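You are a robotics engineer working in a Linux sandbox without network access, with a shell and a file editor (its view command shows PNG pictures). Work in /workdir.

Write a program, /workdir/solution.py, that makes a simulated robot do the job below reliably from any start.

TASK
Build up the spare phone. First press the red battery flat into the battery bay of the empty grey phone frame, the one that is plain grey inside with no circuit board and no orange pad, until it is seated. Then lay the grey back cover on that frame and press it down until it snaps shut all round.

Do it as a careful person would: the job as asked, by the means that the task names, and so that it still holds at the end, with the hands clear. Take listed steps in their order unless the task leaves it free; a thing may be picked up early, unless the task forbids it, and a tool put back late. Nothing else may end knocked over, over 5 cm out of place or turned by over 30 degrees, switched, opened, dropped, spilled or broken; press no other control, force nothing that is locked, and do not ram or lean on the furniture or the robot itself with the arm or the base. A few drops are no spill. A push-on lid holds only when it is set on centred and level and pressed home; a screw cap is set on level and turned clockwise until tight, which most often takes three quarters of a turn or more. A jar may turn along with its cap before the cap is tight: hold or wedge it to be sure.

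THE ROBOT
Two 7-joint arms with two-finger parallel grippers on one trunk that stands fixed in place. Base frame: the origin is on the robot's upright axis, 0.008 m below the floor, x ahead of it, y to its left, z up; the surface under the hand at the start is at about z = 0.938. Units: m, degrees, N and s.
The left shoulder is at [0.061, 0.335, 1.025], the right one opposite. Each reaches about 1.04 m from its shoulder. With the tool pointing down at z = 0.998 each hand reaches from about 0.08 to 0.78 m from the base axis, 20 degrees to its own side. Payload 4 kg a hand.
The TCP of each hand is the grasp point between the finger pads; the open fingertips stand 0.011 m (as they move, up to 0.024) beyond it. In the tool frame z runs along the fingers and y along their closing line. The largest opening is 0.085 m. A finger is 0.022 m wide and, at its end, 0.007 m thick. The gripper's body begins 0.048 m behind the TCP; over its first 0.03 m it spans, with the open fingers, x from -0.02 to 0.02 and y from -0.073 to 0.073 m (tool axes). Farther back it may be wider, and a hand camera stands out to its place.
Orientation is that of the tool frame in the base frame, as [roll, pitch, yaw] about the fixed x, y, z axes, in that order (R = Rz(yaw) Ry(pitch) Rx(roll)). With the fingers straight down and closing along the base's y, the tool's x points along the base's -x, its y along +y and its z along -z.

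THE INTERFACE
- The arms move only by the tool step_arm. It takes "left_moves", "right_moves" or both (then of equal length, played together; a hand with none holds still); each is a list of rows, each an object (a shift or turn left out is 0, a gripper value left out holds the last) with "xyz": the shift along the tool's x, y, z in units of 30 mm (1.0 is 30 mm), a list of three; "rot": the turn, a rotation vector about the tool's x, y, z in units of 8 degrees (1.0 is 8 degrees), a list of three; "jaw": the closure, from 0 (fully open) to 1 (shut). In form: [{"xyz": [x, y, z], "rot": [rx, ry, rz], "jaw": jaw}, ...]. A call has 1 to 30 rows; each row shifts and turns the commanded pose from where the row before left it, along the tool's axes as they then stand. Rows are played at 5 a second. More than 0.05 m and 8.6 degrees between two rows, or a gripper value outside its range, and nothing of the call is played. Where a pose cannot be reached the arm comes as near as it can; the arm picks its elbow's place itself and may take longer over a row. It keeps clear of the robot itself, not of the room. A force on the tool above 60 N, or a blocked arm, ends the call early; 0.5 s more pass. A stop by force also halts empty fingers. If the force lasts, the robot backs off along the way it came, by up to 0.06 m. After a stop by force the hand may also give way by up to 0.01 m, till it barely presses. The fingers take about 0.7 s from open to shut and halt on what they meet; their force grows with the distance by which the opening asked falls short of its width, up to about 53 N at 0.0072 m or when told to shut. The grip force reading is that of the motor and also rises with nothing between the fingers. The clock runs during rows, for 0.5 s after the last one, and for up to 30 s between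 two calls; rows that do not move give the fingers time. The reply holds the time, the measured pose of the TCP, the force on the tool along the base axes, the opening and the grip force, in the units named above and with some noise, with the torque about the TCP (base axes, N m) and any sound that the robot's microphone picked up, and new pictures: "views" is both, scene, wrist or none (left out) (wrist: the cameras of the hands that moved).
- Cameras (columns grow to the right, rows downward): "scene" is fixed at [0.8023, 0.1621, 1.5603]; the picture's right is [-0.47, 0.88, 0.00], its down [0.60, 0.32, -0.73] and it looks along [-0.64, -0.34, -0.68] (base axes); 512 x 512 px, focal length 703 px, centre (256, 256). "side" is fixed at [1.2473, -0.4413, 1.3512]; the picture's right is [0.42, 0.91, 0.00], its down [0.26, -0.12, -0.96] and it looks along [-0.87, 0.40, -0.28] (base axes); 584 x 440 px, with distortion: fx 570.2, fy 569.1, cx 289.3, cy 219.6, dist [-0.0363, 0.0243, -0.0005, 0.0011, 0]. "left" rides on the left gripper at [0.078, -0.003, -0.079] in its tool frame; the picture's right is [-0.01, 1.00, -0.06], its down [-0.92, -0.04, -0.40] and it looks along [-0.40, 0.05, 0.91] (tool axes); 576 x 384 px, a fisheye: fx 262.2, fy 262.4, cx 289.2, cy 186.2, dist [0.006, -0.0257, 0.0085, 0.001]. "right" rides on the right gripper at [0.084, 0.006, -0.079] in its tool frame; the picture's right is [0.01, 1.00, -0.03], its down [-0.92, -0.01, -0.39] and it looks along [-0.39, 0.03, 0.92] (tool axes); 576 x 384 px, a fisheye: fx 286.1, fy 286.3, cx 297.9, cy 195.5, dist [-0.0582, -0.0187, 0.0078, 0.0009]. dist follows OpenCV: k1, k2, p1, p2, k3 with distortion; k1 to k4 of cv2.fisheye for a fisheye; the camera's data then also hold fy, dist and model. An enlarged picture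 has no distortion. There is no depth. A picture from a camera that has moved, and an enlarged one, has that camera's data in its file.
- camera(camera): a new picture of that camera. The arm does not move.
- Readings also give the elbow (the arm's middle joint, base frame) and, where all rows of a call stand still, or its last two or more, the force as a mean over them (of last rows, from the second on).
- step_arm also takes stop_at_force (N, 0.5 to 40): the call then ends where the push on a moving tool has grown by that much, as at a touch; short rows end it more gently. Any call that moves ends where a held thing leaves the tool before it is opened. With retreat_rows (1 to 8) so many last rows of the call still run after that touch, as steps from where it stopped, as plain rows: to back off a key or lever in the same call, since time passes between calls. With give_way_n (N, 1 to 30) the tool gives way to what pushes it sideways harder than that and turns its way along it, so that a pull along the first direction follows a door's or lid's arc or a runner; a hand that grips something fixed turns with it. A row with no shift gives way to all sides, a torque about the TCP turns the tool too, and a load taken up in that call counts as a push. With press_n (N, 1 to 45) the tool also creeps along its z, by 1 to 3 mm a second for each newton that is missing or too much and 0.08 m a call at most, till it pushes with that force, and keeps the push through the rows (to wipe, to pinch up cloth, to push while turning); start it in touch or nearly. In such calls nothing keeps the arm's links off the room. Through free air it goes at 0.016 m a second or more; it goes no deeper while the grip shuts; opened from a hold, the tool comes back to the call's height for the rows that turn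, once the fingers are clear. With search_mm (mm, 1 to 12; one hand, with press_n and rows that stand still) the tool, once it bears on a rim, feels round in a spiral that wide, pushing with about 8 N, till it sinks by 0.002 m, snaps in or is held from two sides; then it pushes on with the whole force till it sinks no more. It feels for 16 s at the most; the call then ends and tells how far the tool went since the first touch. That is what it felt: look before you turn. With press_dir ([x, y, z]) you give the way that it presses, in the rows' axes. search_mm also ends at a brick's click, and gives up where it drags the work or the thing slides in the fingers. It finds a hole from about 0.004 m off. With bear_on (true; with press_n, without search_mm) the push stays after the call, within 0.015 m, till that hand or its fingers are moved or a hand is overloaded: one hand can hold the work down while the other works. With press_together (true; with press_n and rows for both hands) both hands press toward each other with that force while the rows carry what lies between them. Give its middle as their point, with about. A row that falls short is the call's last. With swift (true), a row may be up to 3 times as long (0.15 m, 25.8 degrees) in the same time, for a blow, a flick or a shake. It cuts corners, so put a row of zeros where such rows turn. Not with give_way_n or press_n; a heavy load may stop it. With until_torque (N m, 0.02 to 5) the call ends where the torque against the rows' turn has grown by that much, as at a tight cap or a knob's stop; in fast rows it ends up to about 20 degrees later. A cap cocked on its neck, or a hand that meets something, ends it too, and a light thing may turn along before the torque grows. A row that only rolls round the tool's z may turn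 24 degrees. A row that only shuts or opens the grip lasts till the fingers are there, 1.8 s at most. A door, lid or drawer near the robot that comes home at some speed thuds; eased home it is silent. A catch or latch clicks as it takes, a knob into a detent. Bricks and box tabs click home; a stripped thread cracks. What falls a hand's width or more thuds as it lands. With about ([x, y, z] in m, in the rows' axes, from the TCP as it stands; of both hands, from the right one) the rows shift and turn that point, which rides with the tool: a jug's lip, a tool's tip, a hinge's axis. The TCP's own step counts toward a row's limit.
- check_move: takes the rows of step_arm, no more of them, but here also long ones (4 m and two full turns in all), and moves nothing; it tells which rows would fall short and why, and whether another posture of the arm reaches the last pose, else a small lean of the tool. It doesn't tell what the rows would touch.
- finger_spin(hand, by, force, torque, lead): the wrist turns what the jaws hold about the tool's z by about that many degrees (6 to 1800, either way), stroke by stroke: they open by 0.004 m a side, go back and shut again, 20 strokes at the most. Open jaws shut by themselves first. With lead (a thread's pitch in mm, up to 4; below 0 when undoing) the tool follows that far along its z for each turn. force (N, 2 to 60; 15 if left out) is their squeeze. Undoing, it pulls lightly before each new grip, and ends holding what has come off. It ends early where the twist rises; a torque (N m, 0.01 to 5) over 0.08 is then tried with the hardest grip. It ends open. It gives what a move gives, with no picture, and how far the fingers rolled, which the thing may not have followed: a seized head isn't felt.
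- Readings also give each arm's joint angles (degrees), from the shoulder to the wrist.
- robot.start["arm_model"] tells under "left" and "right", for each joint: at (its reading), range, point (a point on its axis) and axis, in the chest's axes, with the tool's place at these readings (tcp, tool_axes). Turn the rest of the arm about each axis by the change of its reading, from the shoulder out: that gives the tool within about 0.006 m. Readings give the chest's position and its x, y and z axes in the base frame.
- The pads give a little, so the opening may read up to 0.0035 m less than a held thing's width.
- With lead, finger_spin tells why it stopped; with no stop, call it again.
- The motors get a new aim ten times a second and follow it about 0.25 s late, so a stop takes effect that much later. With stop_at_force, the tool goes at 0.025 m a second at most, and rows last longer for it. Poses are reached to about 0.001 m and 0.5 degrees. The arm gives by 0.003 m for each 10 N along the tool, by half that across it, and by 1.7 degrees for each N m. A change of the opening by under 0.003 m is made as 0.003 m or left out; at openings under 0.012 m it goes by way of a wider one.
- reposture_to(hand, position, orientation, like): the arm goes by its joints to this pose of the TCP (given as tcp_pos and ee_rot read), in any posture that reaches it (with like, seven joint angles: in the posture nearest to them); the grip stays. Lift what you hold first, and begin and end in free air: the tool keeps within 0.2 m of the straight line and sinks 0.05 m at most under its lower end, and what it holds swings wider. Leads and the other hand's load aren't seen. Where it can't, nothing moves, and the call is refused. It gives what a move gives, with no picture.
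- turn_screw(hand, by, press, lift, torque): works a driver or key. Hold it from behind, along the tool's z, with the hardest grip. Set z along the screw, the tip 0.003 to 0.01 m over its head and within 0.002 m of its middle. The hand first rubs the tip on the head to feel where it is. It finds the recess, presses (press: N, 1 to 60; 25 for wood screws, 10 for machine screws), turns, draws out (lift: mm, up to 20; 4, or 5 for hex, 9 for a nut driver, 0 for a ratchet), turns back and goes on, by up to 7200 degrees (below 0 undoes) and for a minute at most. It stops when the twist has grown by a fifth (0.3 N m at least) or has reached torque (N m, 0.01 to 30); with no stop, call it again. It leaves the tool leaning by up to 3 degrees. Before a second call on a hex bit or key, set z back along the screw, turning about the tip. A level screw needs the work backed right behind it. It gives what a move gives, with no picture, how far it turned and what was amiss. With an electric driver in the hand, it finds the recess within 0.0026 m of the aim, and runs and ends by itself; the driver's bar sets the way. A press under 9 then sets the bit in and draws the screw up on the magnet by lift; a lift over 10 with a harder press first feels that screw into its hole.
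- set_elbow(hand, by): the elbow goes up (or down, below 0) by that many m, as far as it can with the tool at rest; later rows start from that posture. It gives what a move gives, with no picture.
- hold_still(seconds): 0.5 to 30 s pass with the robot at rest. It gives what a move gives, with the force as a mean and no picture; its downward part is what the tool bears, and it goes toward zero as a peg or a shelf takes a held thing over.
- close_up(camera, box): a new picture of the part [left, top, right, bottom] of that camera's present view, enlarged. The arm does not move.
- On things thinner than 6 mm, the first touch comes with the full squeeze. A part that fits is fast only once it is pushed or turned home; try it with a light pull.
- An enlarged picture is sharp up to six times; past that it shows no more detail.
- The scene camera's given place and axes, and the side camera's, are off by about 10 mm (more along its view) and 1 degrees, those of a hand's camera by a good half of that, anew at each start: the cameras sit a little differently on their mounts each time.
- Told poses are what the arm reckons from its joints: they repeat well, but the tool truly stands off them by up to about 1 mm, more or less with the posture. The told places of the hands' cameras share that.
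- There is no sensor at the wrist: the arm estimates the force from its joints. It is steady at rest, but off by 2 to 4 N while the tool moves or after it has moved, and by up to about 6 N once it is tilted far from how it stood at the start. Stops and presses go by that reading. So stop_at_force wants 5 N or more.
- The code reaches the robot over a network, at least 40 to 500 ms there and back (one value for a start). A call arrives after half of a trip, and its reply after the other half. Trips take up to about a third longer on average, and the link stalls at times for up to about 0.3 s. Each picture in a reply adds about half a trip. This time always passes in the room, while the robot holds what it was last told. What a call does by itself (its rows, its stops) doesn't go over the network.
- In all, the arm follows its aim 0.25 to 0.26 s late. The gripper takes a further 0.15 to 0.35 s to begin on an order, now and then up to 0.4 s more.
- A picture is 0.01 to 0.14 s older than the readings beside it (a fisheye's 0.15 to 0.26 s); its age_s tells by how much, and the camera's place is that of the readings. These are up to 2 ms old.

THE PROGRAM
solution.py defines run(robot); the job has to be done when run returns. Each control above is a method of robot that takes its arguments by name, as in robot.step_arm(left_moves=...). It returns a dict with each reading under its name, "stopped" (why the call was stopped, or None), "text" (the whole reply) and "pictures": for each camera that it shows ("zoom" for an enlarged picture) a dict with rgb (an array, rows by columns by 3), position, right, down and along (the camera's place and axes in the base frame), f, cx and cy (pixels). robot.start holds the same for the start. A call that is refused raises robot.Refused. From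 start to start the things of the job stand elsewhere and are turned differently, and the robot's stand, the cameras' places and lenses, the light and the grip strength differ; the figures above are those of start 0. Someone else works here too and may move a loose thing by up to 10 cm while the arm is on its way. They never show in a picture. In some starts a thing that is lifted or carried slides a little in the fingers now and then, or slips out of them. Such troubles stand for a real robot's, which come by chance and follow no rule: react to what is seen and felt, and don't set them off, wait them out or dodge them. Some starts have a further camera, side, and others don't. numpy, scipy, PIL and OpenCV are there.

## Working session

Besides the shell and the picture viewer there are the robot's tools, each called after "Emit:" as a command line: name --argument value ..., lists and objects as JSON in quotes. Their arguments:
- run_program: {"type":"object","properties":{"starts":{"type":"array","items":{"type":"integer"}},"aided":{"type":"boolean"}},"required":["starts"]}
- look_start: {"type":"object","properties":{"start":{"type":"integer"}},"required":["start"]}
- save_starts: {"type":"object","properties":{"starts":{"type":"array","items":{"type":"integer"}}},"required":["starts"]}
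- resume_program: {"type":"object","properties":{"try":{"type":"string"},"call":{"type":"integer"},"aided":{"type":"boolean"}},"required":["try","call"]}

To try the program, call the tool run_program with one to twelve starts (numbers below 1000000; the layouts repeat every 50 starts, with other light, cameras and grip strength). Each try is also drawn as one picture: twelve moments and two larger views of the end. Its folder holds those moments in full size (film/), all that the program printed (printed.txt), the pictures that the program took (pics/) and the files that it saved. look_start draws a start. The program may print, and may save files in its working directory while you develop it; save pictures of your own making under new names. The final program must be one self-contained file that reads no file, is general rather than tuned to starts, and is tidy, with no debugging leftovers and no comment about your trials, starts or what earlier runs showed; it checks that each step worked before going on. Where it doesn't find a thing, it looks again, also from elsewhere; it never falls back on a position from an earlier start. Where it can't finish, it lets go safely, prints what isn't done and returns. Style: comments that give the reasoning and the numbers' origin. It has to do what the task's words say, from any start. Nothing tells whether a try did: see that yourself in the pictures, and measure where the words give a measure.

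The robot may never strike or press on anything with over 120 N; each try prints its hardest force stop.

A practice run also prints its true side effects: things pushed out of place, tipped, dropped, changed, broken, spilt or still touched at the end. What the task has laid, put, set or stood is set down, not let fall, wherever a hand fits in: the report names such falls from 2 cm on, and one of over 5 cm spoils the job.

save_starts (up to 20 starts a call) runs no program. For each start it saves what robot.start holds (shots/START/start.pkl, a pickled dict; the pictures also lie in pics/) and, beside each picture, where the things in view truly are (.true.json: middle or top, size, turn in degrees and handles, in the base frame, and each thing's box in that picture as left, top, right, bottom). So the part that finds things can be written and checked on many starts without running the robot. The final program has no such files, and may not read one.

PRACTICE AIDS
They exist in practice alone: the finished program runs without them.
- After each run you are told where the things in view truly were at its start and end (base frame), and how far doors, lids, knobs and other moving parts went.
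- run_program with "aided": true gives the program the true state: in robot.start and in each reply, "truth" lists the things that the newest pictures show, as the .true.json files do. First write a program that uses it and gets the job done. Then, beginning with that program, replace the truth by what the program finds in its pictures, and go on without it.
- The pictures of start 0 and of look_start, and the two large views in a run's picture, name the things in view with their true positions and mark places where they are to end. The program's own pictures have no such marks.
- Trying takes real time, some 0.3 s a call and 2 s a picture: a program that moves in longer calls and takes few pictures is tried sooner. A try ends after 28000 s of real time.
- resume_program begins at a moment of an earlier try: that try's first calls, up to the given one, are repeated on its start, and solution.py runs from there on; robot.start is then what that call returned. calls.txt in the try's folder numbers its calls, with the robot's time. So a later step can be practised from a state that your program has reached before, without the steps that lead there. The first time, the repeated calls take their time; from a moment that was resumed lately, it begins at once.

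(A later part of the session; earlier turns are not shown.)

View /tmp/m.png

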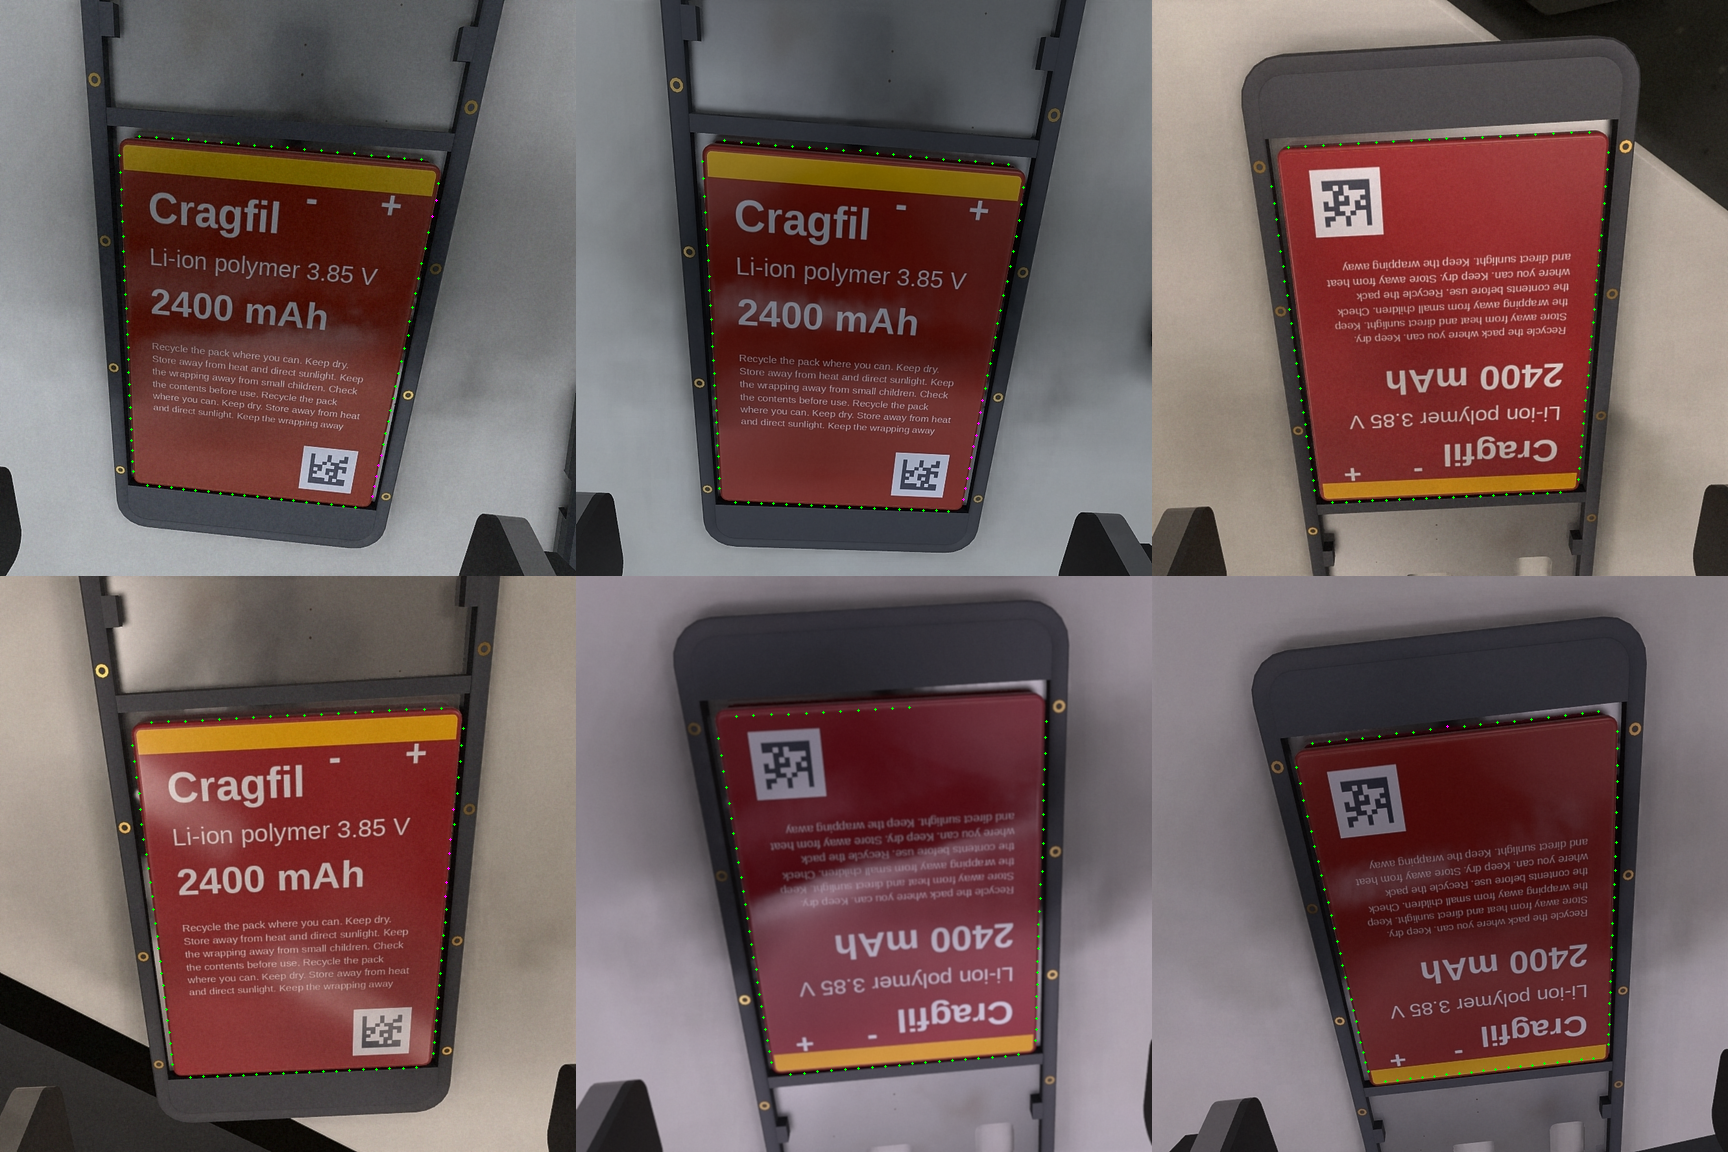

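```bash
cd /workdir && cat build.sh && cat ed.py && wc -l src/*.py && cat src/a_vision.py
```

```text
cd /workdir; cat src/a_vision.py src/b_hand.py src/c_job.py $@ > solution.py; python3 -m py_compile solution.py
def sub(path, old, new):
    s=open(path).read(); assert s.count(old)==1,(s.count(old),old); open(path,'w').write(s.replace(old,new))
def between(path, a, b, new):
    s=open(path).read(); i=s.index(a); j=s.index(b,i) if b else len(s); open(path,'w').write(s[:i]+new+s[j:])
V='src/a_vision.py'; J='src/c_job.py'; H='src/b_hand.py'; D='src/x_debug.py'
  481 src/a_vision.py
  203 src/b_hand.py
  483 src/c_job.py
   20 src/e_drop.py
   23 src/e_search.py
   21 src/e_slip.py
   17 src/e_tol.py
   42 src/x_collect.py
  103 src/x_debug.py
 1393 total
from collections import namedtuple
from functools import partial
from itertools import combinations

import cv2
import numpy as np
from scipy import ndimage
from scipy.optimize import least_squares
from scipy.spatial.transform import Rotation

MM = 0.001

Part = namedtuple("Part", "name width length height corner profile")
FRAME = Part("frame", 71.5 * MM, 154 * MM, 5.6 * MM, 9 * MM, ())
COVER = Part("cover", 75.5 * MM, 158 * MM, 6.8 * MM, 11 * MM,
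             ((0.4 * MM, 0), (0.4 * MM, 4.8 * MM), (2.6 * MM, 6.8 * MM)))
BATTERY = Part("battery", 61 * MM, 82 * MM, 3.6 * MM, 3 * MM, ((0, 1.5 * MM), (0.17 * MM, 3.1 * MM)))
LOGO = np.array([0, -45.3, 6.8]) * MM
RINGS = np.array([[x, y, 5.6] for x in (-34, 34) for y in np.linspace(-58, 60, 5)]) * MM


def pose_of(position, rotation):
    pose = np.eye(4)
    pose[:3, :3], pose[:3, 3] = rotation, position
    return pose


def shift(x=0.0, y=0.0, z=0.0):
    return pose_of([x, y, z], np.eye(3))


def turn(degrees):
    return pose_of([0, 0, 0], Rotation.from_euler("z", degrees, degrees=True).as_matrix())


def twist(six):
    """The pose given by a shift (m) and a rotation vector (rad)."""
    return pose_of(six[:3], Rotation.from_rotvec(six[3:]).as_matrix())


def lying(x, y, z, yaw):
    return shift(x, y, z) @ turn(yaw)


def yaw_of(pose):
    return float(np.degrees(np.arctan2(pose[1, 0], pose[0, 0])))


def wrap(degrees):
    return (degrees + 180.0) % 360.0 - 180.0


def distance(pose, other):
    return float(np.linalg.norm(pose[:2, 3] - other[:2, 3]))


def apply(pose, points):
    return np.asarray(points) @ pose[:3, :3].T + pose[:3, 3]


inverse = np.linalg.inv


def covers(part, pose, points, margin):
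    """Which points lie within the part's footprint, widened by the margin."""
    x, y, _ = np.moveaxis(np.abs(apply(inverse(pose), points)), -1, 0)
    return (x < part.width / 2 + margin) & (y < part.length / 2 + margin)


def tip_reach(opening):
    return float(np.interp(opening / MM, [0, 34.4, 61.2, 68.4, 76.4, 80.4, 85.2],
                           [23.8, 22.7, 18.2, 16.4, 13.8, 12.4, 10.5])) * MM


def camera_pose(picture):
    axes = np.stack([picture["right"], picture["down"], picture["along"]], axis=1)
    return pose_of(picture["position"], Rotation.from_matrix(axes).as_matrix())


def to_pixels(lens, points):
    """Pixels of points given in the camera's own axes."""
    x, y, z = np.moveaxis(points, -1, 0)
    if lens.get("model") == "fisheye":
        radius = np.maximum(np.hypot(x, y), 1e-9)
        angle = np.arctan2(radius, z)
        scale = angle * np.polyval([*lens["dist"][::-1], 1.0], angle ** 2) / radius
    else:
        scale = 1.0 / np.maximum(z, 1e-3)
    return np.stack([lens["cx"] + lens["f"] * scale * x,
                     lens["cy"] + lens.get("fy", lens["f"]) * scale * y], axis=-1)


class View:
    """One picture of a hand's camera, with where the camera and the tool stood."""

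    def __init__(self, picture, hand):
        self.lens, self.hand, self.opening, self.load = picture, hand, hand.opening, hand.load
        self.holds = hand.load and hand.load.part
        self.told = camera_pose(picture)
        self.tool = self.told @ inverse(hand.camera_in_tool)
        rgb = picture["rgb"].astype(np.float32)
        grey = rgb.mean(axis=2)
        low, high = np.percentile(grey, [70, 90])
        self.rgb = rgb / np.maximum(np.median(rgb[(grey >= low) & (grey <= high)], axis=0), 1.0)

    @property
    def camera(self):
        return self.told @ self.hand.mount

    def contrast(self, part):
        """An image that steps up from the part to what lies round it."""
        if part is BATTERY:
            return (self.rgb[..., 2] - self.rgb[..., 0]) / (self.rgb.sum(axis=2) + 0.3)
        return np.minimum(self.rgb.mean(axis=2), 1.15)

    def sample(self, image, points):
        pixels = to_pixels(self.lens, apply(inverse(self.camera), points)).astype(np.float32)
        return cv2.remap(image, pixels, None, cv2.INTER_LINEAR, borderMode=cv2.BORDER_REPLICATE)

    def shows(self, points):
        """Which points lie in the picture and not behind the hand's own fingers."""
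        seen = apply(inverse(self.camera), points)
        pixels = to_pixels(self.lens, seen)
        inside = ((pixels > 2) & (pixels < np.array(self.rgb.shape[1::-1]) - 3)).all(axis=-1)
        inside &= seen[..., 2] > 0.5 * np.linalg.norm(seen, axis=-1)
        eye = (inverse(self.tool) @ self.camera)[:3, 3]
        rays = apply(inverse(self.tool), points) - eye
        ahead = np.minimum(rays[..., 0], -1e-6)
        margin = 2 * MM if self.hand.calibrated else 7 * MM
        for face in np.linspace(-1, 1, 9) * (11 * MM + margin):
            along = (face - eye[0]) / ahead
            out = np.abs(eye[1] + along * rays[..., 1]) - self.opening / 2
            up = tip_reach(self.opening) - eye[2] - along * rays[..., 2]
            finger = (up > -margin) & (out > -margin) & (out < 12 * MM + 0.7 * up + margin)
            inside &= ~((along < 1.02) & (finger | (up > 62 * MM)))
        if self.load:
            to_load = inverse(self.tool @ self.load.in_tool)
            eye, ends = (to_load @ self.camera)[:3, 3], apply(to_load, points)
            along = (eye[2] - self.load.part.height) / (eye[2] - ends[..., 2:])
            behind = covers(self.load.part, np.eye(4), eye + along * (ends - eye), 2 * MM)
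            inside &= ~(behind & (ends[..., 2] < -5 * MM))
        return inside

    def patch(self, pose, half_x, half_y, step):
        """The colours of a rectangle in the pose's plane, and where they could be seen."""
        points = grid(pose, half_x, half_y, step)
        blur = max(0.4 * step / self.pixel_size(pose[:3, 3]), 0.8)
        return self.sample(cv2.GaussianBlur(self.rgb, (0, 0), blur), points), self.shows(points)

    def pixel_size(self, point):
        return float(np.linalg.norm(point - self.camera[:3, 3])) / self.lens["f"]


def grid(pose, half_x, half_y, step):
    """Points of a rectangle in the pose's xy plane; columns run along its x, rows along its y."""
    nx, ny = int(round(half_x / step)), int(round(half_y / step))
    y, x = np.mgrid[-ny:ny + 1, -nx:nx + 1] * step
    return apply(pose, np.stack([x, y, np.zeros_like(x)], axis=-1))


FULL_EDGE = 0.16


def find_outlines(view, part, around, radius, turns, step, count=1):
    """Rough places of the part's outline within radius of a pose, as (support, pose), best first."""
    half = radius + np.hypot(part.width, part.length) / 2 + 4 * step
    points = grid(around @ shift(z=0.7 * part.height), half, half, step)
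    blur = max(0.4 * step / view.pixel_size(around[:3, 3]), 0.3)
    image = view.sample(cv2.GaussianBlur(view.contrast(part), (0, 0), blur), points)
    shown = cv2.erode(view.shows(points).astype(np.float32), np.ones((3, 3)))
    size = image.shape[0]
    middle = size // 2
    span = int(radius / step)
    halves = np.array([part.width, part.length]) / 2 / step
    scores = []
    for angle in turns:
        warp = cv2.getRotationMatrix2D((middle, middle), float(angle), 1.0)
        turned = cv2.warpAffine(image, warp, (size, size), borderMode=cv2.BORDER_REPLICATE)
        known = cv2.warpAffine(shown, warp, (size, size))
        total = 0.0
        for axis in (0, 1):
            rise = np.roll(turned, -1, 1 - axis) - np.roll(turned, 1, 1 - axis)
            run = 2 * int(halves[1 - axis] - part.corner / step) + 1
            for sign in (-1, 1):
                support = known * np.clip(sign * rise / FULL_EDGE, 0, 1) + (1 - known) * 0.25
                side = cv2.blur(support, (1, run) if axis == 0 else (run, 1))
                centre = middle + sign * halves[axis] * np.eye(2)[axis]
                total = total + cv2.getRectSubPix(side, (2 * span + 1,) * 2, tuple(centre)) / 4
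        back = cv2.getRotationMatrix2D((span, span), -float(angle), 1.0)
        scores.append(cv2.warpAffine(total, back, total.shape))
    scores = ndimage.gaussian_filter(np.array(scores), 0.5, mode="nearest")
    best, which = scores.max(axis=0), scores.argmax(axis=0)
    found = []
    for _ in range(count):
        row, column = np.unravel_index(best.argmax(), best.shape)
        found.append((float(best[row, column]),
                      around @ lying((column - span) * step, (row - span) * step, 0,
                                     turns[which[row, column]])))
        cv2.circle(best, (int(column), int(row)), int(0.6 * part.width / step), 0.0, -1)
    return found


def rough_places(view, part, around, radius, turns, step, height_doubt, count=1):
    """The same where the height is unsure: it is tried in steps that the outline's size can tell."""
    spacing = 2.5 * step * (view.camera[2, 3] - around[2, 3]) / part.length
    levels = int(height_doubt / spacing)
    found = [place for level in range(-levels, levels + 1) for place in
             find_outlines(view, part, around @ shift(z=level * spacing), radius, turns, step, count)]
    return [pose for support, pose in sorted(found, key=lambda place: -place[0]) if support > 0.35]


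def outline(part):
    """Points every 3 mm along the four straight sides, their outward normals and sides."""
    points, normals, sides = [], [], []
    halves = (part.width / 2, part.length / 2)
    for side, (axis, sign) in enumerate([(0, -1), (0, 1), (1, -1), (1, 1)]):
        run = halves[1 - axis] - part.corner - 1 * MM
        for along in np.linspace(-run, run, int(2 * run / (3 * MM)) + 1):
            normals.append(sign * np.eye(3)[axis])
            points.append(normals[-1] * halves[axis] + along * np.eye(3)[1 - axis])
            sides.append(side)
    return np.array(points), np.array(normals), np.array(sides)


Edges = namedtuple("Edges", "points tangents rays sides weights expected")


def find_edges(view, part, pose, reach):
    """Sight rays to the part's silhouette, looked for within reach of where pose puts it."""
    feet, normals, sides = outline(part)
    tangents = np.cross([0, 0, 1.0], normals)
    eye = (inverse(pose) @ view.camera)[:3, 3]
    levels = np.array([feet - inset * normals + [0, 0, z] for inset, z in part.profile])
    slants = ((levels - eye) * normals).sum(axis=2) / (eye[2] - levels[..., 2])
    slants[0, slants[0] > -0.2] = -1
    points = levels[slants.argmax(axis=0), np.arange(len(feet))]

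    step = view.pixel_size(pose[:3, 3]) / 3
    offsets = np.arange(-int(reach / step) - 6, int(reach / step) + 7) * step
    across = points[:, None] + offsets[:, None] * normals[:, None]
    image = view.contrast(part)
    profiles = np.mean([view.sample(image, apply(pose, across + along * tangents[:, None]))
                        for along in np.linspace(-2, 2, 11) * MM], axis=0)
    rise = strength = 10 * ndimage.gaussian_filter1d(profiles, 2.5, axis=1, order=1, mode="nearest")
    shown = view.shows(apply(pose, points))
    expected, weights = shown.copy(), np.ones(len(points))
    if part is COVER:
        strength = rise * 0.7 / (profiles + 0.1)
        expected &= view.sample(image, apply(pose, points + 4 * MM * normals)[None])[0] > 0.55
        weights[slants.max(axis=0) < 0.25] = 0.5 if view.holds is part else 0.15
    keep, hits = [], []
    for i in np.flatnonzero(expected):
        before, here, after, clear = rise[i, 5:-7], rise[i, 6:-6], rise[i, 7:-5], strength[i, 6:-6]
        peaks = np.flatnonzero((here > before) & (here >= after)
                               & (clear > max(0.4 * FULL_EDGE, 0.5 * clear.max())))
        if len(peaks):
            j = peaks[-1]
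            fine = 0.5 * (before[j] - after[j]) / (before[j] - 2 * here[j] + after[j])
            keep.append(i)
            hits.append(points[i] + (offsets[6 + j] + fine * step) * normals[i])
    rays = apply(inverse(view.camera) @ pose, np.reshape(hits, (-1, 3)))
    return Edges(points[keep], tangents[keep], rays, sides[keep], weights[keep], (expected.sum() + shown.sum()) / 2)


def find_rings(view, pose, reach):
    """Sight rays to the frame's brass rings; each counts as two edges that cross at its middle."""
    step, size, border = 0.15 * MM, 6.0, 20
    yellow = view.rgb[..., 1] - view.rgb[..., 2]
    shown = RINGS[view.shows(apply(pose, RINGS))]
    found = []
    for ring in shown:
        around = grid(pose @ shift(*ring), *[reach + border * step] * 2, step)
        patch, inner = view.sample(yellow, around), np.s_[border:-border, border:-border]
        xx, yy, xy = (size ** 2 * ndimage.gaussian_filter(patch, size, order, mode="nearest")[inner]
                      for order in ((0, 2), (2, 0), (1, 1)))
        spot, around = (xx * yy - xy ** 2) * (xx < 0), around[inner]
        peak = np.unravel_index(spot.argmax(), spot.shape)
        if spot[peak] > 0.006 ** 2 and 0 < min(peak) and max(peak) < len(spot) - 1:
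            cap = np.maximum(spot - 0.7 * spot[peak], 0) * (np.linalg.norm(around - around[peak], axis=2) < MM)
            found += [(ring, np.tensordot(cap, around) / cap.sum())] * 2
    points, hits = np.reshape(found, (-1, 2, 3)).swapaxes(0, 1)
    return Edges(points, np.tile(np.eye(3)[:2], (len(points) // 2, 1)), apply(inverse(view.camera), hits),
                 (points[:, 0] > 0).astype(int), np.ones(len(points)), 2 * len(shown))


def find_logo(view, pose):
    """How clearly the cover's logo shows within 8 mm of where it belongs, and its middle."""
    points = grid(pose @ shift(*LOGO), 20 * MM, 15 * MM, 0.25 * MM)
    grey = cv2.GaussianBlur(view.sample(view.rgb.mean(axis=2), points), (0, 0), 0.7)
    strokes = cv2.morphologyEx(grey, cv2.MORPH_TOPHAT, np.ones((1, 9))) * view.shows(points)
    line = cv2.blur(strokes, (29, 15))
    alone = line - np.maximum(np.roll(line, 22, axis=0), np.roll(line, -22, axis=0))
    whole = np.min([np.roll(alone, third, axis=1) for third in (-27, 0, 27)], axis=0)[28:-28, 44:-44]
    row, column = np.add(np.unravel_index(whole.argmax(), whole.shape), (28, 44))
    box = np.s_[row - 14:row + 15, max(column - 60, 0):column + 61]
    rows, columns = np.nonzero(strokes[box] >= min(1.5 * whole.max(), strokes[box].max()))
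    return float(whole.max()) / 0.025, points[box][int(np.median(rows)), int(np.percentile(columns, [2, 98]).mean())]


def find_marks(view, part, pose, reach):
    """All that the part is measured by: the frame's rings, else the outline, and the cover's logo."""
    if part is FRAME:
        return find_rings(view, pose, reach + MM)
    edges = find_edges(view, part, pose, reach)
    clarity, middle = find_logo(view, pose) if part is COVER else (0, None)
    if clarity < 1:
        return edges
    logo = ([LOGO] * 20, np.tile(np.eye(3)[:2], (10, 1)), [apply(inverse(view.camera), middle)] * 20,
            [4] * 20, [0.2] * 20)
    return Edges(*map(np.concatenate, zip(edges, logo)), edges.expected + 20)


def misses(edges, part_in_camera):
    """By how much (m) each sight ray passes the edge that it belongs to."""
    square = np.cross(edges.rays, edges.tangents @ part_in_camera[:3, :3].T)
    square /= np.linalg.norm(square, axis=1, keepdims=True)
    return (apply(part_in_camera, edges.points) * square).sum(axis=1)


def softened(residuals):
    """Residuals whose squares sum to the Cauchy loss, so that stray edges count for little."""
    return np.sign(residuals) * np.sqrt(np.log1p(residuals ** 2))


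Fit = namedtuple("Fit", "pose support edges view")


def fit_part(view, part, guess, doubt, reach):
    doubt = np.append(np.multiply(doubt[:3], MM), np.radians(doubt[3:]))
    seen, change = inverse(view.camera) @ guess, np.zeros(6)
    for within in (reach, max(reach / 2, 1.2 * MM), 0.8 * MM):
        pose = guess @ twist(change * doubt)
        edges = find_marks(view, part, pose, within)
        if len(edges.points) < 8:
            return Fit(guess, 0.0, edges, view)
        worth = np.sqrt(30 / len(edges.points))

        def residuals(x):
            miss = misses(edges, seen @ twist(x * doubt))
            return np.append(worth * softened(miss * edges.weights / (within / 5)), x)

        change = least_squares(residuals, change, method="lm", max_nfev=300).x
    good = np.abs(misses(edges, seen @ twist(change * doubt))) * edges.weights < 0.3 * MM
    per_side = np.bincount(edges.sides[good], minlength=4)
    if part is FRAME:
        pinned = good.sum() >= 9
    else:
        pinned = per_side[:2].max() >= 8 and per_side[2:].max() >= 6 and (per_side >= 4).sum() >= 3
    support = (good.sum() - 1.5 * np.sum(edges.sides[~good] == 4)) / max(edges.expected, 1)
    return Fit(guess @ twist(change * doubt), pinned * support, edges, view)


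def top_end_sign(view, part, pose):
    """How clearly the part shows the marks that it has if its top end is the pose's +y end."""
    if part is BATTERY:
        rgb, shown = view.patch(pose @ shift(0, 38 * MM, part.height), 25 * MM, 1 * MM, 1 * MM)
        yellow = (rgb[..., 1] - rgb[..., 2]) / (rgb[..., 1] + 0.15)
        return float((yellow * shown).sum() / (shown.sum() + 10)) / 0.1
    if part is COVER:
        clarity, middle = find_logo(view, pose)
        return clarity * (np.linalg.norm(middle - apply(pose, LOGO)) < 3.5 * MM)
    steps = []
    for y in (24.5 * MM, -63 * MM):
        rgb, shown = view.patch(pose @ shift(0, y, 4.5 * MM), 26 * MM, 4 * MM, 0.5 * MM)
        grey = np.log(rgb.mean(axis=2) + 0.1)[:, shown.all(axis=0)]
        if grey.shape[1] > 30 and np.mean(rgb[..., 0] > 1.25 * rgb[..., 2]) < 0.55:
            steps.append(np.abs(np.median(grey[2:] - grey[:-2], axis=1)).max())
    return float(np.mean(steps or 0)) / 0.1


MOST_FOREIGN = {FRAME: 0.025, COVER: 0.2, BATTERY: 0.4}


def foreign_share(view, part, pose):
    """The share of the part's face that shows colours which the part doesn't have."""
    rgb, shown = view.patch(pose @ shift(z=4 * MM), part.width / 2 - 6 * MM, part.length / 2 - 7 * MM, 1 * MM)
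    red, green, blue = np.moveaxis(rgb, -1, 0)
    if part is BATTERY:
        foreign = (red - 2 * green + blue) / (red + 0.15) < 0.1
    else:
        orange = (green - blue) / (green + 0.15) > 0.15
        orange[80:] = False
        foreign = orange | ((green - red) / (green + 0.15) > 0.15) | ((blue - red) / (blue + 0.15) > 0.25)
    if part is COVER:
        foreign |= (red - green) / (red + 0.15) > 0.25
    return float((foreign & shown).sum() + 1) / (shown.sum() + 1)


def hole_detail(view, pose):
    rgb, shown = view.patch(pose @ shift(-25 * MM, 53.5 * MM, COVER.height), 3.5 * MM, 9 * MM, 0.5 * MM)
    grey = np.log(rgb.mean(axis=2) + 0.1)
    return float(np.std(grey - cv2.GaussianBlur(grey, (0, 0), 3))) if shown.all() else np.inf


def recognise(view, part, guess, doubt):
    """The part's fit near the guess, with its top end the right way round; None if it isn't there."""
    if view is None:
        return None
    fits = [fit_part(view, part, guess, doubt, 2.5 * MM)]
    if fits[0].support < 0.92:
        for rough in rough_places(view, part, guess, 18 * MM, np.arange(-9, 10, 1.5), 1.5 * MM,
                                  2 * doubt[2] * MM)[:4]:
            fits += [fit_part(view, part, rough, doubt, reach * MM) for reach in (2.5, 5)]
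    for fit in sorted(fits, key=lambda fit: -fit.support)[:3]:
        if fit.support < 0.55:
            break
        signs = [top_end_sign(view, part, fit.pose @ turn(angle)) for angle in (0, 180)]
        if max(signs) < max(1.0, 1.5 * min(signs)):
            continue
        if signs[1] > signs[0]:
            fit = fit_part(view, part, fit.pose @ turn(180), doubt, 2.5 * MM)
        if foreign_share(view, part, fit.pose) < MOST_FOREIGN[part]:
            return fit
    return None


def solve_mount(fits, table):
    """The camera's true place on its bracket, from fits of one part that lies still on the table."""
    doubt = np.array([10 * MM] * 3 + [np.radians(1.0)] * 3)
    first = fits[0].pose

    def state(x):
        return twist(x[:6] * doubt), lying(*first[:2, 3] + x[6:8] * 10 * MM, table, yaw_of(first) + x[8])

    def all_misses(x):
        mount, pose = state(x)
        return [misses(fit.edges, inverse(fit.view.told @ mount) @ pose) * fit.edges.weights
                for fit in fits]

    x = np.zeros(9)
    for scale in (5 * MM, 0.25 * MM):
        x = least_squares(lambda x: np.append(softened(np.concatenate(all_misses(x)) / scale), x[:6]),
                          x, method="lm").x
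    return *state(x), max(np.median(np.abs(miss)) for miss in all_misses(x))


def clutter(view, pose, half_x, half_y, step):
    """Where a rectangle on the table shows anything but bare table, and where it was seen at all."""
    rgb, shown = view.patch(pose, half_x, half_y, step)
    grey, brightest = rgb.mean(axis=2), rgb.max(axis=2)
    coloured = (brightest - rgb.min(axis=2)) / (brightest + 0.15) > 0.12
    detailed = np.abs(grey - cv2.GaussianBlur(grey, (0, 0), 1.5)) > 0.035
    return shown & ((grey < 0.4) | coloured | detailed), shown


class TableMap:
    """What is bare table and where other things stand; the job's own parts count where they now lie."""

    STEP = 4 * MM

    def __init__(self, views, places, height):
        area = (lying(0.55, 0, height, 0), 0.36, 0.52, self.STEP)
        points = grid(*area)
        cluttered, shown = np.any([clutter(view, *area) & (points[..., 1] * view.hand.side > -0.06)
                                   for view in views], axis=0)
        bare = shown & ~cluttered
        for part, place in places.items():
            cluttered &= ~covers(part, place, points, 20 * MM)
        regions, _ = ndimage.label(bare)
        rows, columns = np.nonzero(regions == 1 + np.bincount(regions[bare] - 1, minlength=1).argmax())
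        top = np.zeros(bare.shape, np.uint8)
        if len(rows):
            cv2.fillConvexPoly(top, cv2.convexHull(np.stack([columns, rows], axis=1)), 1)
        cluttered &= top > 0
        cores = ndimage.binary_erosion(cluttered, np.ones((3, 3)))
        solid = ndimage.binary_fill_holes(ndimage.binary_propagation(cores, np.ones((3, 3)), cluttered))
        self.bare, self.things = top * (shown & ~solid), points[solid]
        self.corner, self.places = points[0, 0], places

    def bare_share(self, part, pose, margin):
        """How much of the part's footprint, with a margin round it, would lie on bare table."""
        points = grid(pose, part.width / 2 + margin, part.length / 2 + margin, 3 * MM)
        columns, rows, _ = np.moveaxis((points - self.corner) / self.STEP, -1, 0)
        bare = ndimage.map_coordinates(self.bare, [rows, columns], order=0) > 0
        for other, place in self.places.items():
            if other is not part:
                bare &= ~covers(other, place, points, 0.0)
        return bare.mean()

    def things_under(self, part, poses, margin):
        return any(covers(part, pose, self.things, margin).sum() > 5 for pose in poses)
```

```bash
cd /workdir && cat src/b_hand.py && cat src/x_debug.py && cat src/e_drop.py
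```

```text
class Trouble(Exception):
    """A step did not come out as planned; the job looks again and takes it up from there."""


class Displaced(Trouble):
    """The part is not in the fingers but lies somewhere close to the hand."""


class Blocked(Trouble):
    """The part would not go down into its seat; something beside the frame may hold a finger up."""


class Jammed(Trouble):
    """The part lies in its seat but won't snap home, so it has to be laid anew."""


class Slipped(Displaced):
    """The part has slipped out of the fingers, which is bad luck and no sign of a wrong plan."""


WIDE_OPEN = 85.2 * MM
ROW_SHIFT, ROW_TURN, MOST_ROWS = 30 * MM, 8.0, 30
SETTLE = [{}, {}]
TOUCH_FORCE = 7.0
STIFFNESS = 1.6 / MM
REACH = 0.675
TABLE = 0.938

Load = namedtuple("Load", "part in_tool origin")


def down(x, y, z, yaw):
    """The tool's pose with the fingers straight down and the camera on the side towards yaw."""
    return lying(x, y, z, yaw) @ np.diag([1.0, -1.0, -1.0, 1.0])


def over(place, facing, height, opening):
    """The tool's pose with the fingertips so high above a place, closing across its width."""
    return shift(z=height) @ place @ down(0, 0, tip_reach(opening), facing)


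class Hand:
    def __init__(self, robot, name):
        self.robot, self.name = robot, name
        self.side = 1 if name == "left" else -1
        self.shoulder = np.array([0.061, 0.335 * self.side])
        self.read(robot.start)
        self.lens = robot.start["pictures"].get(name) or robot.camera(camera=name)["pictures"][name]
        self.camera_in_tool, self.camera_readings = inverse(self.pose) @ camera_pose(self.lens), []
        self.mount, self.table, self.calibrated = np.eye(4), TABLE, False
        self.load, self.snapped = None, False

    def read(self, reply):
        rotation = Rotation.from_euler("xyz", reply[f"{self.name}_ee_rot"], degrees=True)
        self.pose = pose_of(reply[f"{self.name}_tcp_pos"], rotation.as_matrix())
        self.opening = reply[f"{self.name}_gripper_width"]
        self.wrist = -self.side * reply[f"{self.name}_joint angles"][6]
        self.reply, self.resting = reply, False

    def play(self, rows, **options):
        """Plays the rows; tells why they were cut short, or None."""
        for first in range(0, len(rows), MOST_ROWS):
            moves = {f"{self.name}_moves": rows[first:first + MOST_ROWS]}
            self.read(self.robot.step_arm(**moves, **options))
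            self.snapped |= any(line.startswith("heard") and ("snap" in line or "click" in line)
                                for line in self.reply["text"].splitlines())
            if self.load and ("left the tool" in str(self.reply["stopped"]) or not self.grips(self.load.part)):
                raise Slipped(f"the {self.load.part.name} slipped out of the fingers")
            if self.reply["stopped"]:
                break
        return self.reply["stopped"]

    def bearing(self, pose):
        x, y = pose[:2, 3] - self.shoulder
        return float(np.degrees(np.arctan2(y, x)))

    def winding(self, pose):
        return wrap(yaw_of(pose) - self.bearing(pose))

    def stretch(self, pose):
        return float(np.linalg.norm(pose[:2, 3] - self.shoulder))

    def within_reach(self, pose, reach=REACH - 0.02):
        excess = max(1 - reach / self.stretch(pose), 0.0)
        return shift(*excess * (self.shoulder - pose[:2, 3])) @ pose

    def way_to(self, target, step=ROW_SHIFT):
        start = self.pose
        swing = wrap(yaw_of(target) - yaw_of(start))
        winding = self.wrist + wrap(self.winding(start) - self.wrist)
        winding += swing - self.bearing(target) + self.bearing(start)
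        if abs(winding) > (195 if abs(swing) < 15 else 180):
            swing -= 360 * np.sign(winding)
        travel = target[:3, 3] - start[:3, 3]
        lean = Rotation.from_matrix((turn(swing) @ start)[:3, :3].T @ target[:3, :3]).as_rotvec()
        degrees = abs(swing) + np.degrees(np.linalg.norm(lean))
        count = int(max(np.linalg.norm(travel) / step, degrees / ROW_TURN)) + 1
        return [pose_of(start[:3, 3] + share * travel,
                        (turn(share * swing) @ start @ twist([0, 0, 0, *(share * lean)]))[:3, :3])
                for share in np.linspace(0, 1, count + 1)]

    def rows_to(self, target, step=ROW_SHIFT):
        way, rows = self.way_to(target, step), []
        for before, after in zip(way, way[1:]):
            change = inverse(before) @ after
            spin = np.degrees(Rotation.from_matrix(change[:3, :3]).as_rotvec())
            rows.append({"xyz": (change[:3, 3] / ROW_SHIFT).tolist(), "rot": (spin / ROW_TURN).tolist()})
        return rows

    def move(self, target, opening=None, step=ROW_SHIFT):
        for _ in range(3):
            rows = self.rows_to(target, step)
            if opening is not None:
                rows[0]["jaw"] = 1 - opening / WIDE_OPEN
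            stopped = self.play(rows + SETTLE)
            miss = np.linalg.norm(target[:3, 3] - self.pose[:3, 3])
            if "left the tool" in str(stopped):
                stopped = None
            elif stopped or miss < 1.5 * MM:
                break
        if stopped or miss > 5 * MM:
            raise Trouble(f"the {self.name} hand did not get there ({stopped or 'out of reach'})")

    def rise(self, height):
        self.move(shift(z=height) @ self.pose, step=10 * MM)

    def set_opening(self, opening):
        self.play([{"jaw": 1 - opening / WIDE_OPEN}] * 3 + SETTLE)

    def grips(self, part):
        return abs(self.opening - part.width) < 1.8 * MM

    @property
    def tip_height(self):
        return self.pose[2, 3] - tip_reach(self.opening) - self.table

    def level(self, place, height=0.0):
        """The place laid level, so high above the table."""
        return lying(*place[:2, 3], self.table + height, yaw_of(place))

    def touch(self):
        """Goes straight down until it meets something, and tells the fingertips' height there."""
        depth = self.tip_height + (6 * MM if self.calibrated else 30 * MM)
        rows = self.rows_to(shift(z=-depth) @ self.pose, 1.3 * MM)
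        stopped = self.play(rows, stop_at_force=TOUCH_FORCE)
        if "force" not in str(stopped):
            raise Trouble(f"the {self.name} hand met nothing on its way down ({stopped})")
        return self.tip_height

    def push(self, force, rows=({},) * 10):
        """Pushes straight down from a touch while the rows last, and takes the push off again."""
        self.play(list(rows), press_n=force)
        sag = max(self.reply[f"{self.name}_ft_force"][2], 0.0) / STIFFNESS
        self.play(self.rows_to(shift(z=sag + 4 * MM) @ self.pose, 10 * MM))

    def stand_by(self, x, y):
        """Goes to a high pose with the camera on the robot's side, and with the elbow straight up."""
        if self.tip_height < 30 * MM:
            self.rise(40 * MM)
        bearing = self.bearing(shift(x, y * self.side))
        target = down(x, y * self.side, TABLE + 0.265, bearing - 150 * self.side)
        joints = self.reply[f"{self.name}_joint angles"]
        if joints[1] < 0 or abs(joints[2]) > 40:
            if self.tip_height < 0.14:
                self.move(shift(z=0.15 - self.tip_height) @ self.within_reach(self.pose, 0.55))
            try:
                self.read(self.robot.reposture_to(
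                    hand=self.name, position=target[:3, 3].tolist(), orientation=[180, 0, yaw_of(target)],
                    like=[-self.side * bearing, 20, 0, 52, 0, 108, 150]))
            except self.robot.Refused as refusal:
                print(f"The {self.name} arm keeps its posture: {refusal}")
        self.move(target, WIDE_OPEN)

    def come_to_rest(self):
        if not self.resting:
            self.play(SETTLE)
            self.resting = True

    def view(self, picture):
        self.camera_readings.append(inverse(self.pose) @ camera_pose(picture))
        self.camera_in_tool = np.mean(self.camera_readings, axis=0)
        return View(picture, self)

    def look(self):
        self.come_to_rest()
        return self.view(self.robot.camera(camera=self.name)["pictures"][self.name])

    def zoom(self, part, pose, margin):
        """An enlarged picture of where the part should lie, or None if that is out of view."""
        self.come_to_rest()
        points = np.reshape([grid(pose @ shift(z=z), part.width / 2 + margin, part.length / 2 + margin, 2 * MM)
                             for z in (0, FRAME.height + part.height)], (-1, 3))
        seen = apply(inverse(self.pose @ self.camera_in_tool @ self.mount), points)
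        slopes = np.clip(seen[:, :2] / np.maximum(seen[:, 2:], MM), -1.5, 1.5)
        far_x, far_y = np.abs(slopes).max(axis=0)
        low, high = (np.clip(np.diag(to_pixels(self.lens, np.array([[x, far_y, 1], [far_x, y, 1]]))),
                             0, self.lens["rgb"].shape[1::-1]) for x, y in (slopes.min(axis=0), slopes.max(axis=0)))
        if min(high - low) < 16:
            return None
        reply = self.robot.close_up(camera=self.name, box=[int(v) for v in (*low, *high)])
        return self.view(reply["pictures"]["zoom"])


# ---- debug tail ----
import time as _time, pickle as _pickle
np.set_printoptions(precision=2,suppress=True,linewidth=200)
_out=open('dbg.txt','w'); _T=[0]; _LOG=[]
def _p(*a): print('%6.1f'%_T[0],*a,file=_out,flush=True)
def tilt_of(pose): return float(np.degrees(np.arccos(min(abs(pose[2, 2]), 1.0))))
def _ps(p): return '[%.2f %.2f %.2f y%.2f t%.2f]'%(*p[:3,3]*1e3,yaw_of(p),tilt_of(p))
def _fmt(a):
    if isinstance(a,(Hand,Part)): return a.name
    if isinstance(a,Fit): return 'Fit(%.2f %s)'%(a.support,_ps(a.pose))
    if isinstance(a,View): return 'view'
    if isinstance(a,np.ndarray): return _ps(a) if a.shape==(4,4) else str(np.round(a*1e3).astype(int))
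    if isinstance(a,(float,np.floating)): return '%.2f'%(a*1e3)
    if isinstance(a,(list,tuple)): return '('+' '.join(map(_fmt,a))+')'
    return '' if isinstance(a,Job) or callable(a) else str(a)
def _wrap(cls,name,pre=False):
    f=getattr(cls,name) if cls else globals()[name]
    def g(*a,**k):
        if pre: _p('>',name,*map(_fmt,a))
        r=f(*a,**k)
        if not pre: _p(name,*map(_fmt,a),'->',_fmt(r))
        return r
    setattr(cls,name,g) if cls else globals().__setitem__(name,g)
for _n in 'sight lower feel free_place rests_in_seat'.split(): _wrap(Job,_n)
for _n in 'survey call_up pick lay carry release press sweep_into_bay look_past_load'.split(): _wrap(Job,_n,True)
_wrap(None,'hole_detail')
_sh=Job.shove
def _shove(s,part,place,o):
    _p('> shove',part.name,_ps(place),'rel',_ps(inverse(s.places[FRAME])@place)); _sh(s,part,place,o); _p('   shoved to',_ps(inverse(place)@s.hand.pose))
Job.shove=_shove
_fr=hindrance
def hindrance(*a):
    r=_fr(*a)
    if r.max()>0.0003 and __import__('sys')._getframe(1).f_code.co_name!='shove': _p('hindrance',_fmt(r))
    return r
_so=Hand.set_opening
def _set_opening(h,o):
    _so(h,o)
    if 0.05<o<0.06 or 0.07<o<0.075: _p('closed %.1f tips %.2f'%(h.opening*1e3,h.tip_height*1e3))
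Hand.set_opening=_set_opening
_AIM=[None]
_lo=Job.lower
def _lower(s,place,tol):
    _AIM[0]=s.hand.level(place)
    try: return _lo(s,place,tol)
    finally: _AIM[0]=None
Job.lower=_lower
def _err(h):
    d=inverse(_AIM[0])@h.pose@h.load.in_tool; return '%.2f %.2f %.2f yaw %.2f'%(*d[:3,3]*1e3,yaw_of(d))
_mv=Hand.move
def _move(h,*a,**k):
    _mv(h,*a,**k)
    if _AIM[0] is not None: _p('      aim err',_err(h))
Hand.move=_move
_to=Hand.touch
def _touch(h):
    r=_to(h)
    if _AIM[0] is not None: _p('      landed',_err(h))
    elif h.opening>0.005 or not h.calibrated: _p('touch %.2f'%(r*1e3))
    return r
Hand.touch=_touch
MOST_FAILURES=8
_sm=solve_mount
def solve_mount(f,t):
    r=_sm(f,t); _p('mount',r[0][:3,3]*1e3,np.degrees(Rotation.from_matrix(r[0][:3,:3]).as_rotvec()),_fmt(r[1:])); return r
_cl=Job.check_load
def _check_load(s):
    h=s.hand; b=h.load.in_tool; r=_cl(s); d=inverse(b)@h.load.in_tool
    _p('check_load change',d[:3,3]*1e3,np.degrees(Rotation.from_matrix(d[:3,:3]).as_rotvec())); return r
Job.check_load=_check_load
_rec=recognise
def recognise(view,part,guess,*d):
    r=_rec(view,part,guess,*d)
    if view is not None:
        h=view.hand
        _LOG.append(dict(hp=h.pose,pic=view.lens,hand=h.name,opening=view.opening,cit=h.camera_in_tool,mount=h.mount,cal=h.calibrated,load=view.load and (view.load.part.name,view.load.in_tool),part=part.name,guess=guess,doubts=d,pose=r and r.pose,t=_T[0]))
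        dd=inverse(h.pose)@view.tool
        if np.linalg.norm(dd[:3,3])>0.7e-3 or abs(yaw_of(dd))>0.25: _p('   MOVING',dd[:3,3]*1e3,'%.2f'%yaw_of(dd))
        if not r: _p('   not recognised: log',len(_LOG)-1)
    return r
class _Robot:
    def __init__(s,r): s.r=r; s.start=r.start; s.Refused=r.Refused; s.n=0
    def __getattr__(s,name):
        def f(**k):
            r=getattr(s.r,name)(**k); s.n+=1; _T[0]=r.get('t',_T[0])
            if name not in('camera','close_up'):
                ex=[l for l in r['text'].split('\n') if not l.startswith(('left_','right_','chest','t:','left joints','right joints')) and 'as much as was asked' not in l]
                h=k.get('hand') or ('left' if 'left_moves' in k else 'right')
                if ex or 'press_n' in k or name!='step_arm': _p('   #%d'%s.n,name,k.get('press_n',''),r.get(h+'_tcp_pos'),r.get(h+'_ft_force'),r.get(h+'_gripper_width'),r.get(h+'_joint angles'),ex)
            return r
        return f
_print=print
def print(*a,**k):
    if 'file' not in k: _p('PRINT',*a)
    _print(*a,**k)
_run=run
def run(robot):
    t=_time.process_time()
    try: _run(_Robot(robot))
    finally:
        _p('cpu',_time.process_time()-t); _pickle.dump(_LOG,open('log.pkl','wb'))

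_lay0=Job.lay
_rng=np.random.default_rng(__import__('os').getpid()+int(__import__('time').time()))
def _some(n,far): return [(_rng.uniform(-far,far),_rng.normal(0,12),_rng.normal(0,5)) for _ in range(n)]
_sg=lambda: _rng.choice([-1,1])
_DROPS={BATTERY:[(_sg()*_rng.uniform(68,75),_rng.normal(10,12),_rng.normal(0,3))]+_some(3,65)+[(_sg()*_rng.uniform(3,12),_rng.normal(0,3),_rng.normal(0,2))],
        COVER:[(_sg()*_rng.uniform(76,83),_rng.normal(0,12),_rng.normal(0,2))]+_some(3,70)+[(_rng.normal(0,6),_rng.normal(0,8),_rng.normal(0,2)) for _ in range(2)]}
def _lay(self,part):
    hand=self.hand
    if _DROPS[part]:
        x,y,a=_DROPS[part].pop(0)
        _p('DROP %s %.1f %.1f %.1f'%(part.name,x,y,a))
        spot=self.seat(part)@lying(x*MM,y*MM,0,a)
        ok=lambda s: s[0,3]>min(0.40,self.seat(part)[0,3]-0.012) and hand.stretch(s)<0.665 and not self.map.things_under(part,[s],0.0)
        if not ok(spot): spot=self.seat(part)@lying(-x*MM,y*MM,0,a)
        if not ok(spot): spot=self.seat(part)@lying(x*MM/8,y*MM/3,0,a)
        self.carry(spot)
        hand.set_opening(part.width+PLAY)
    return _lay0(self,part)
Job.lay=_lay
```

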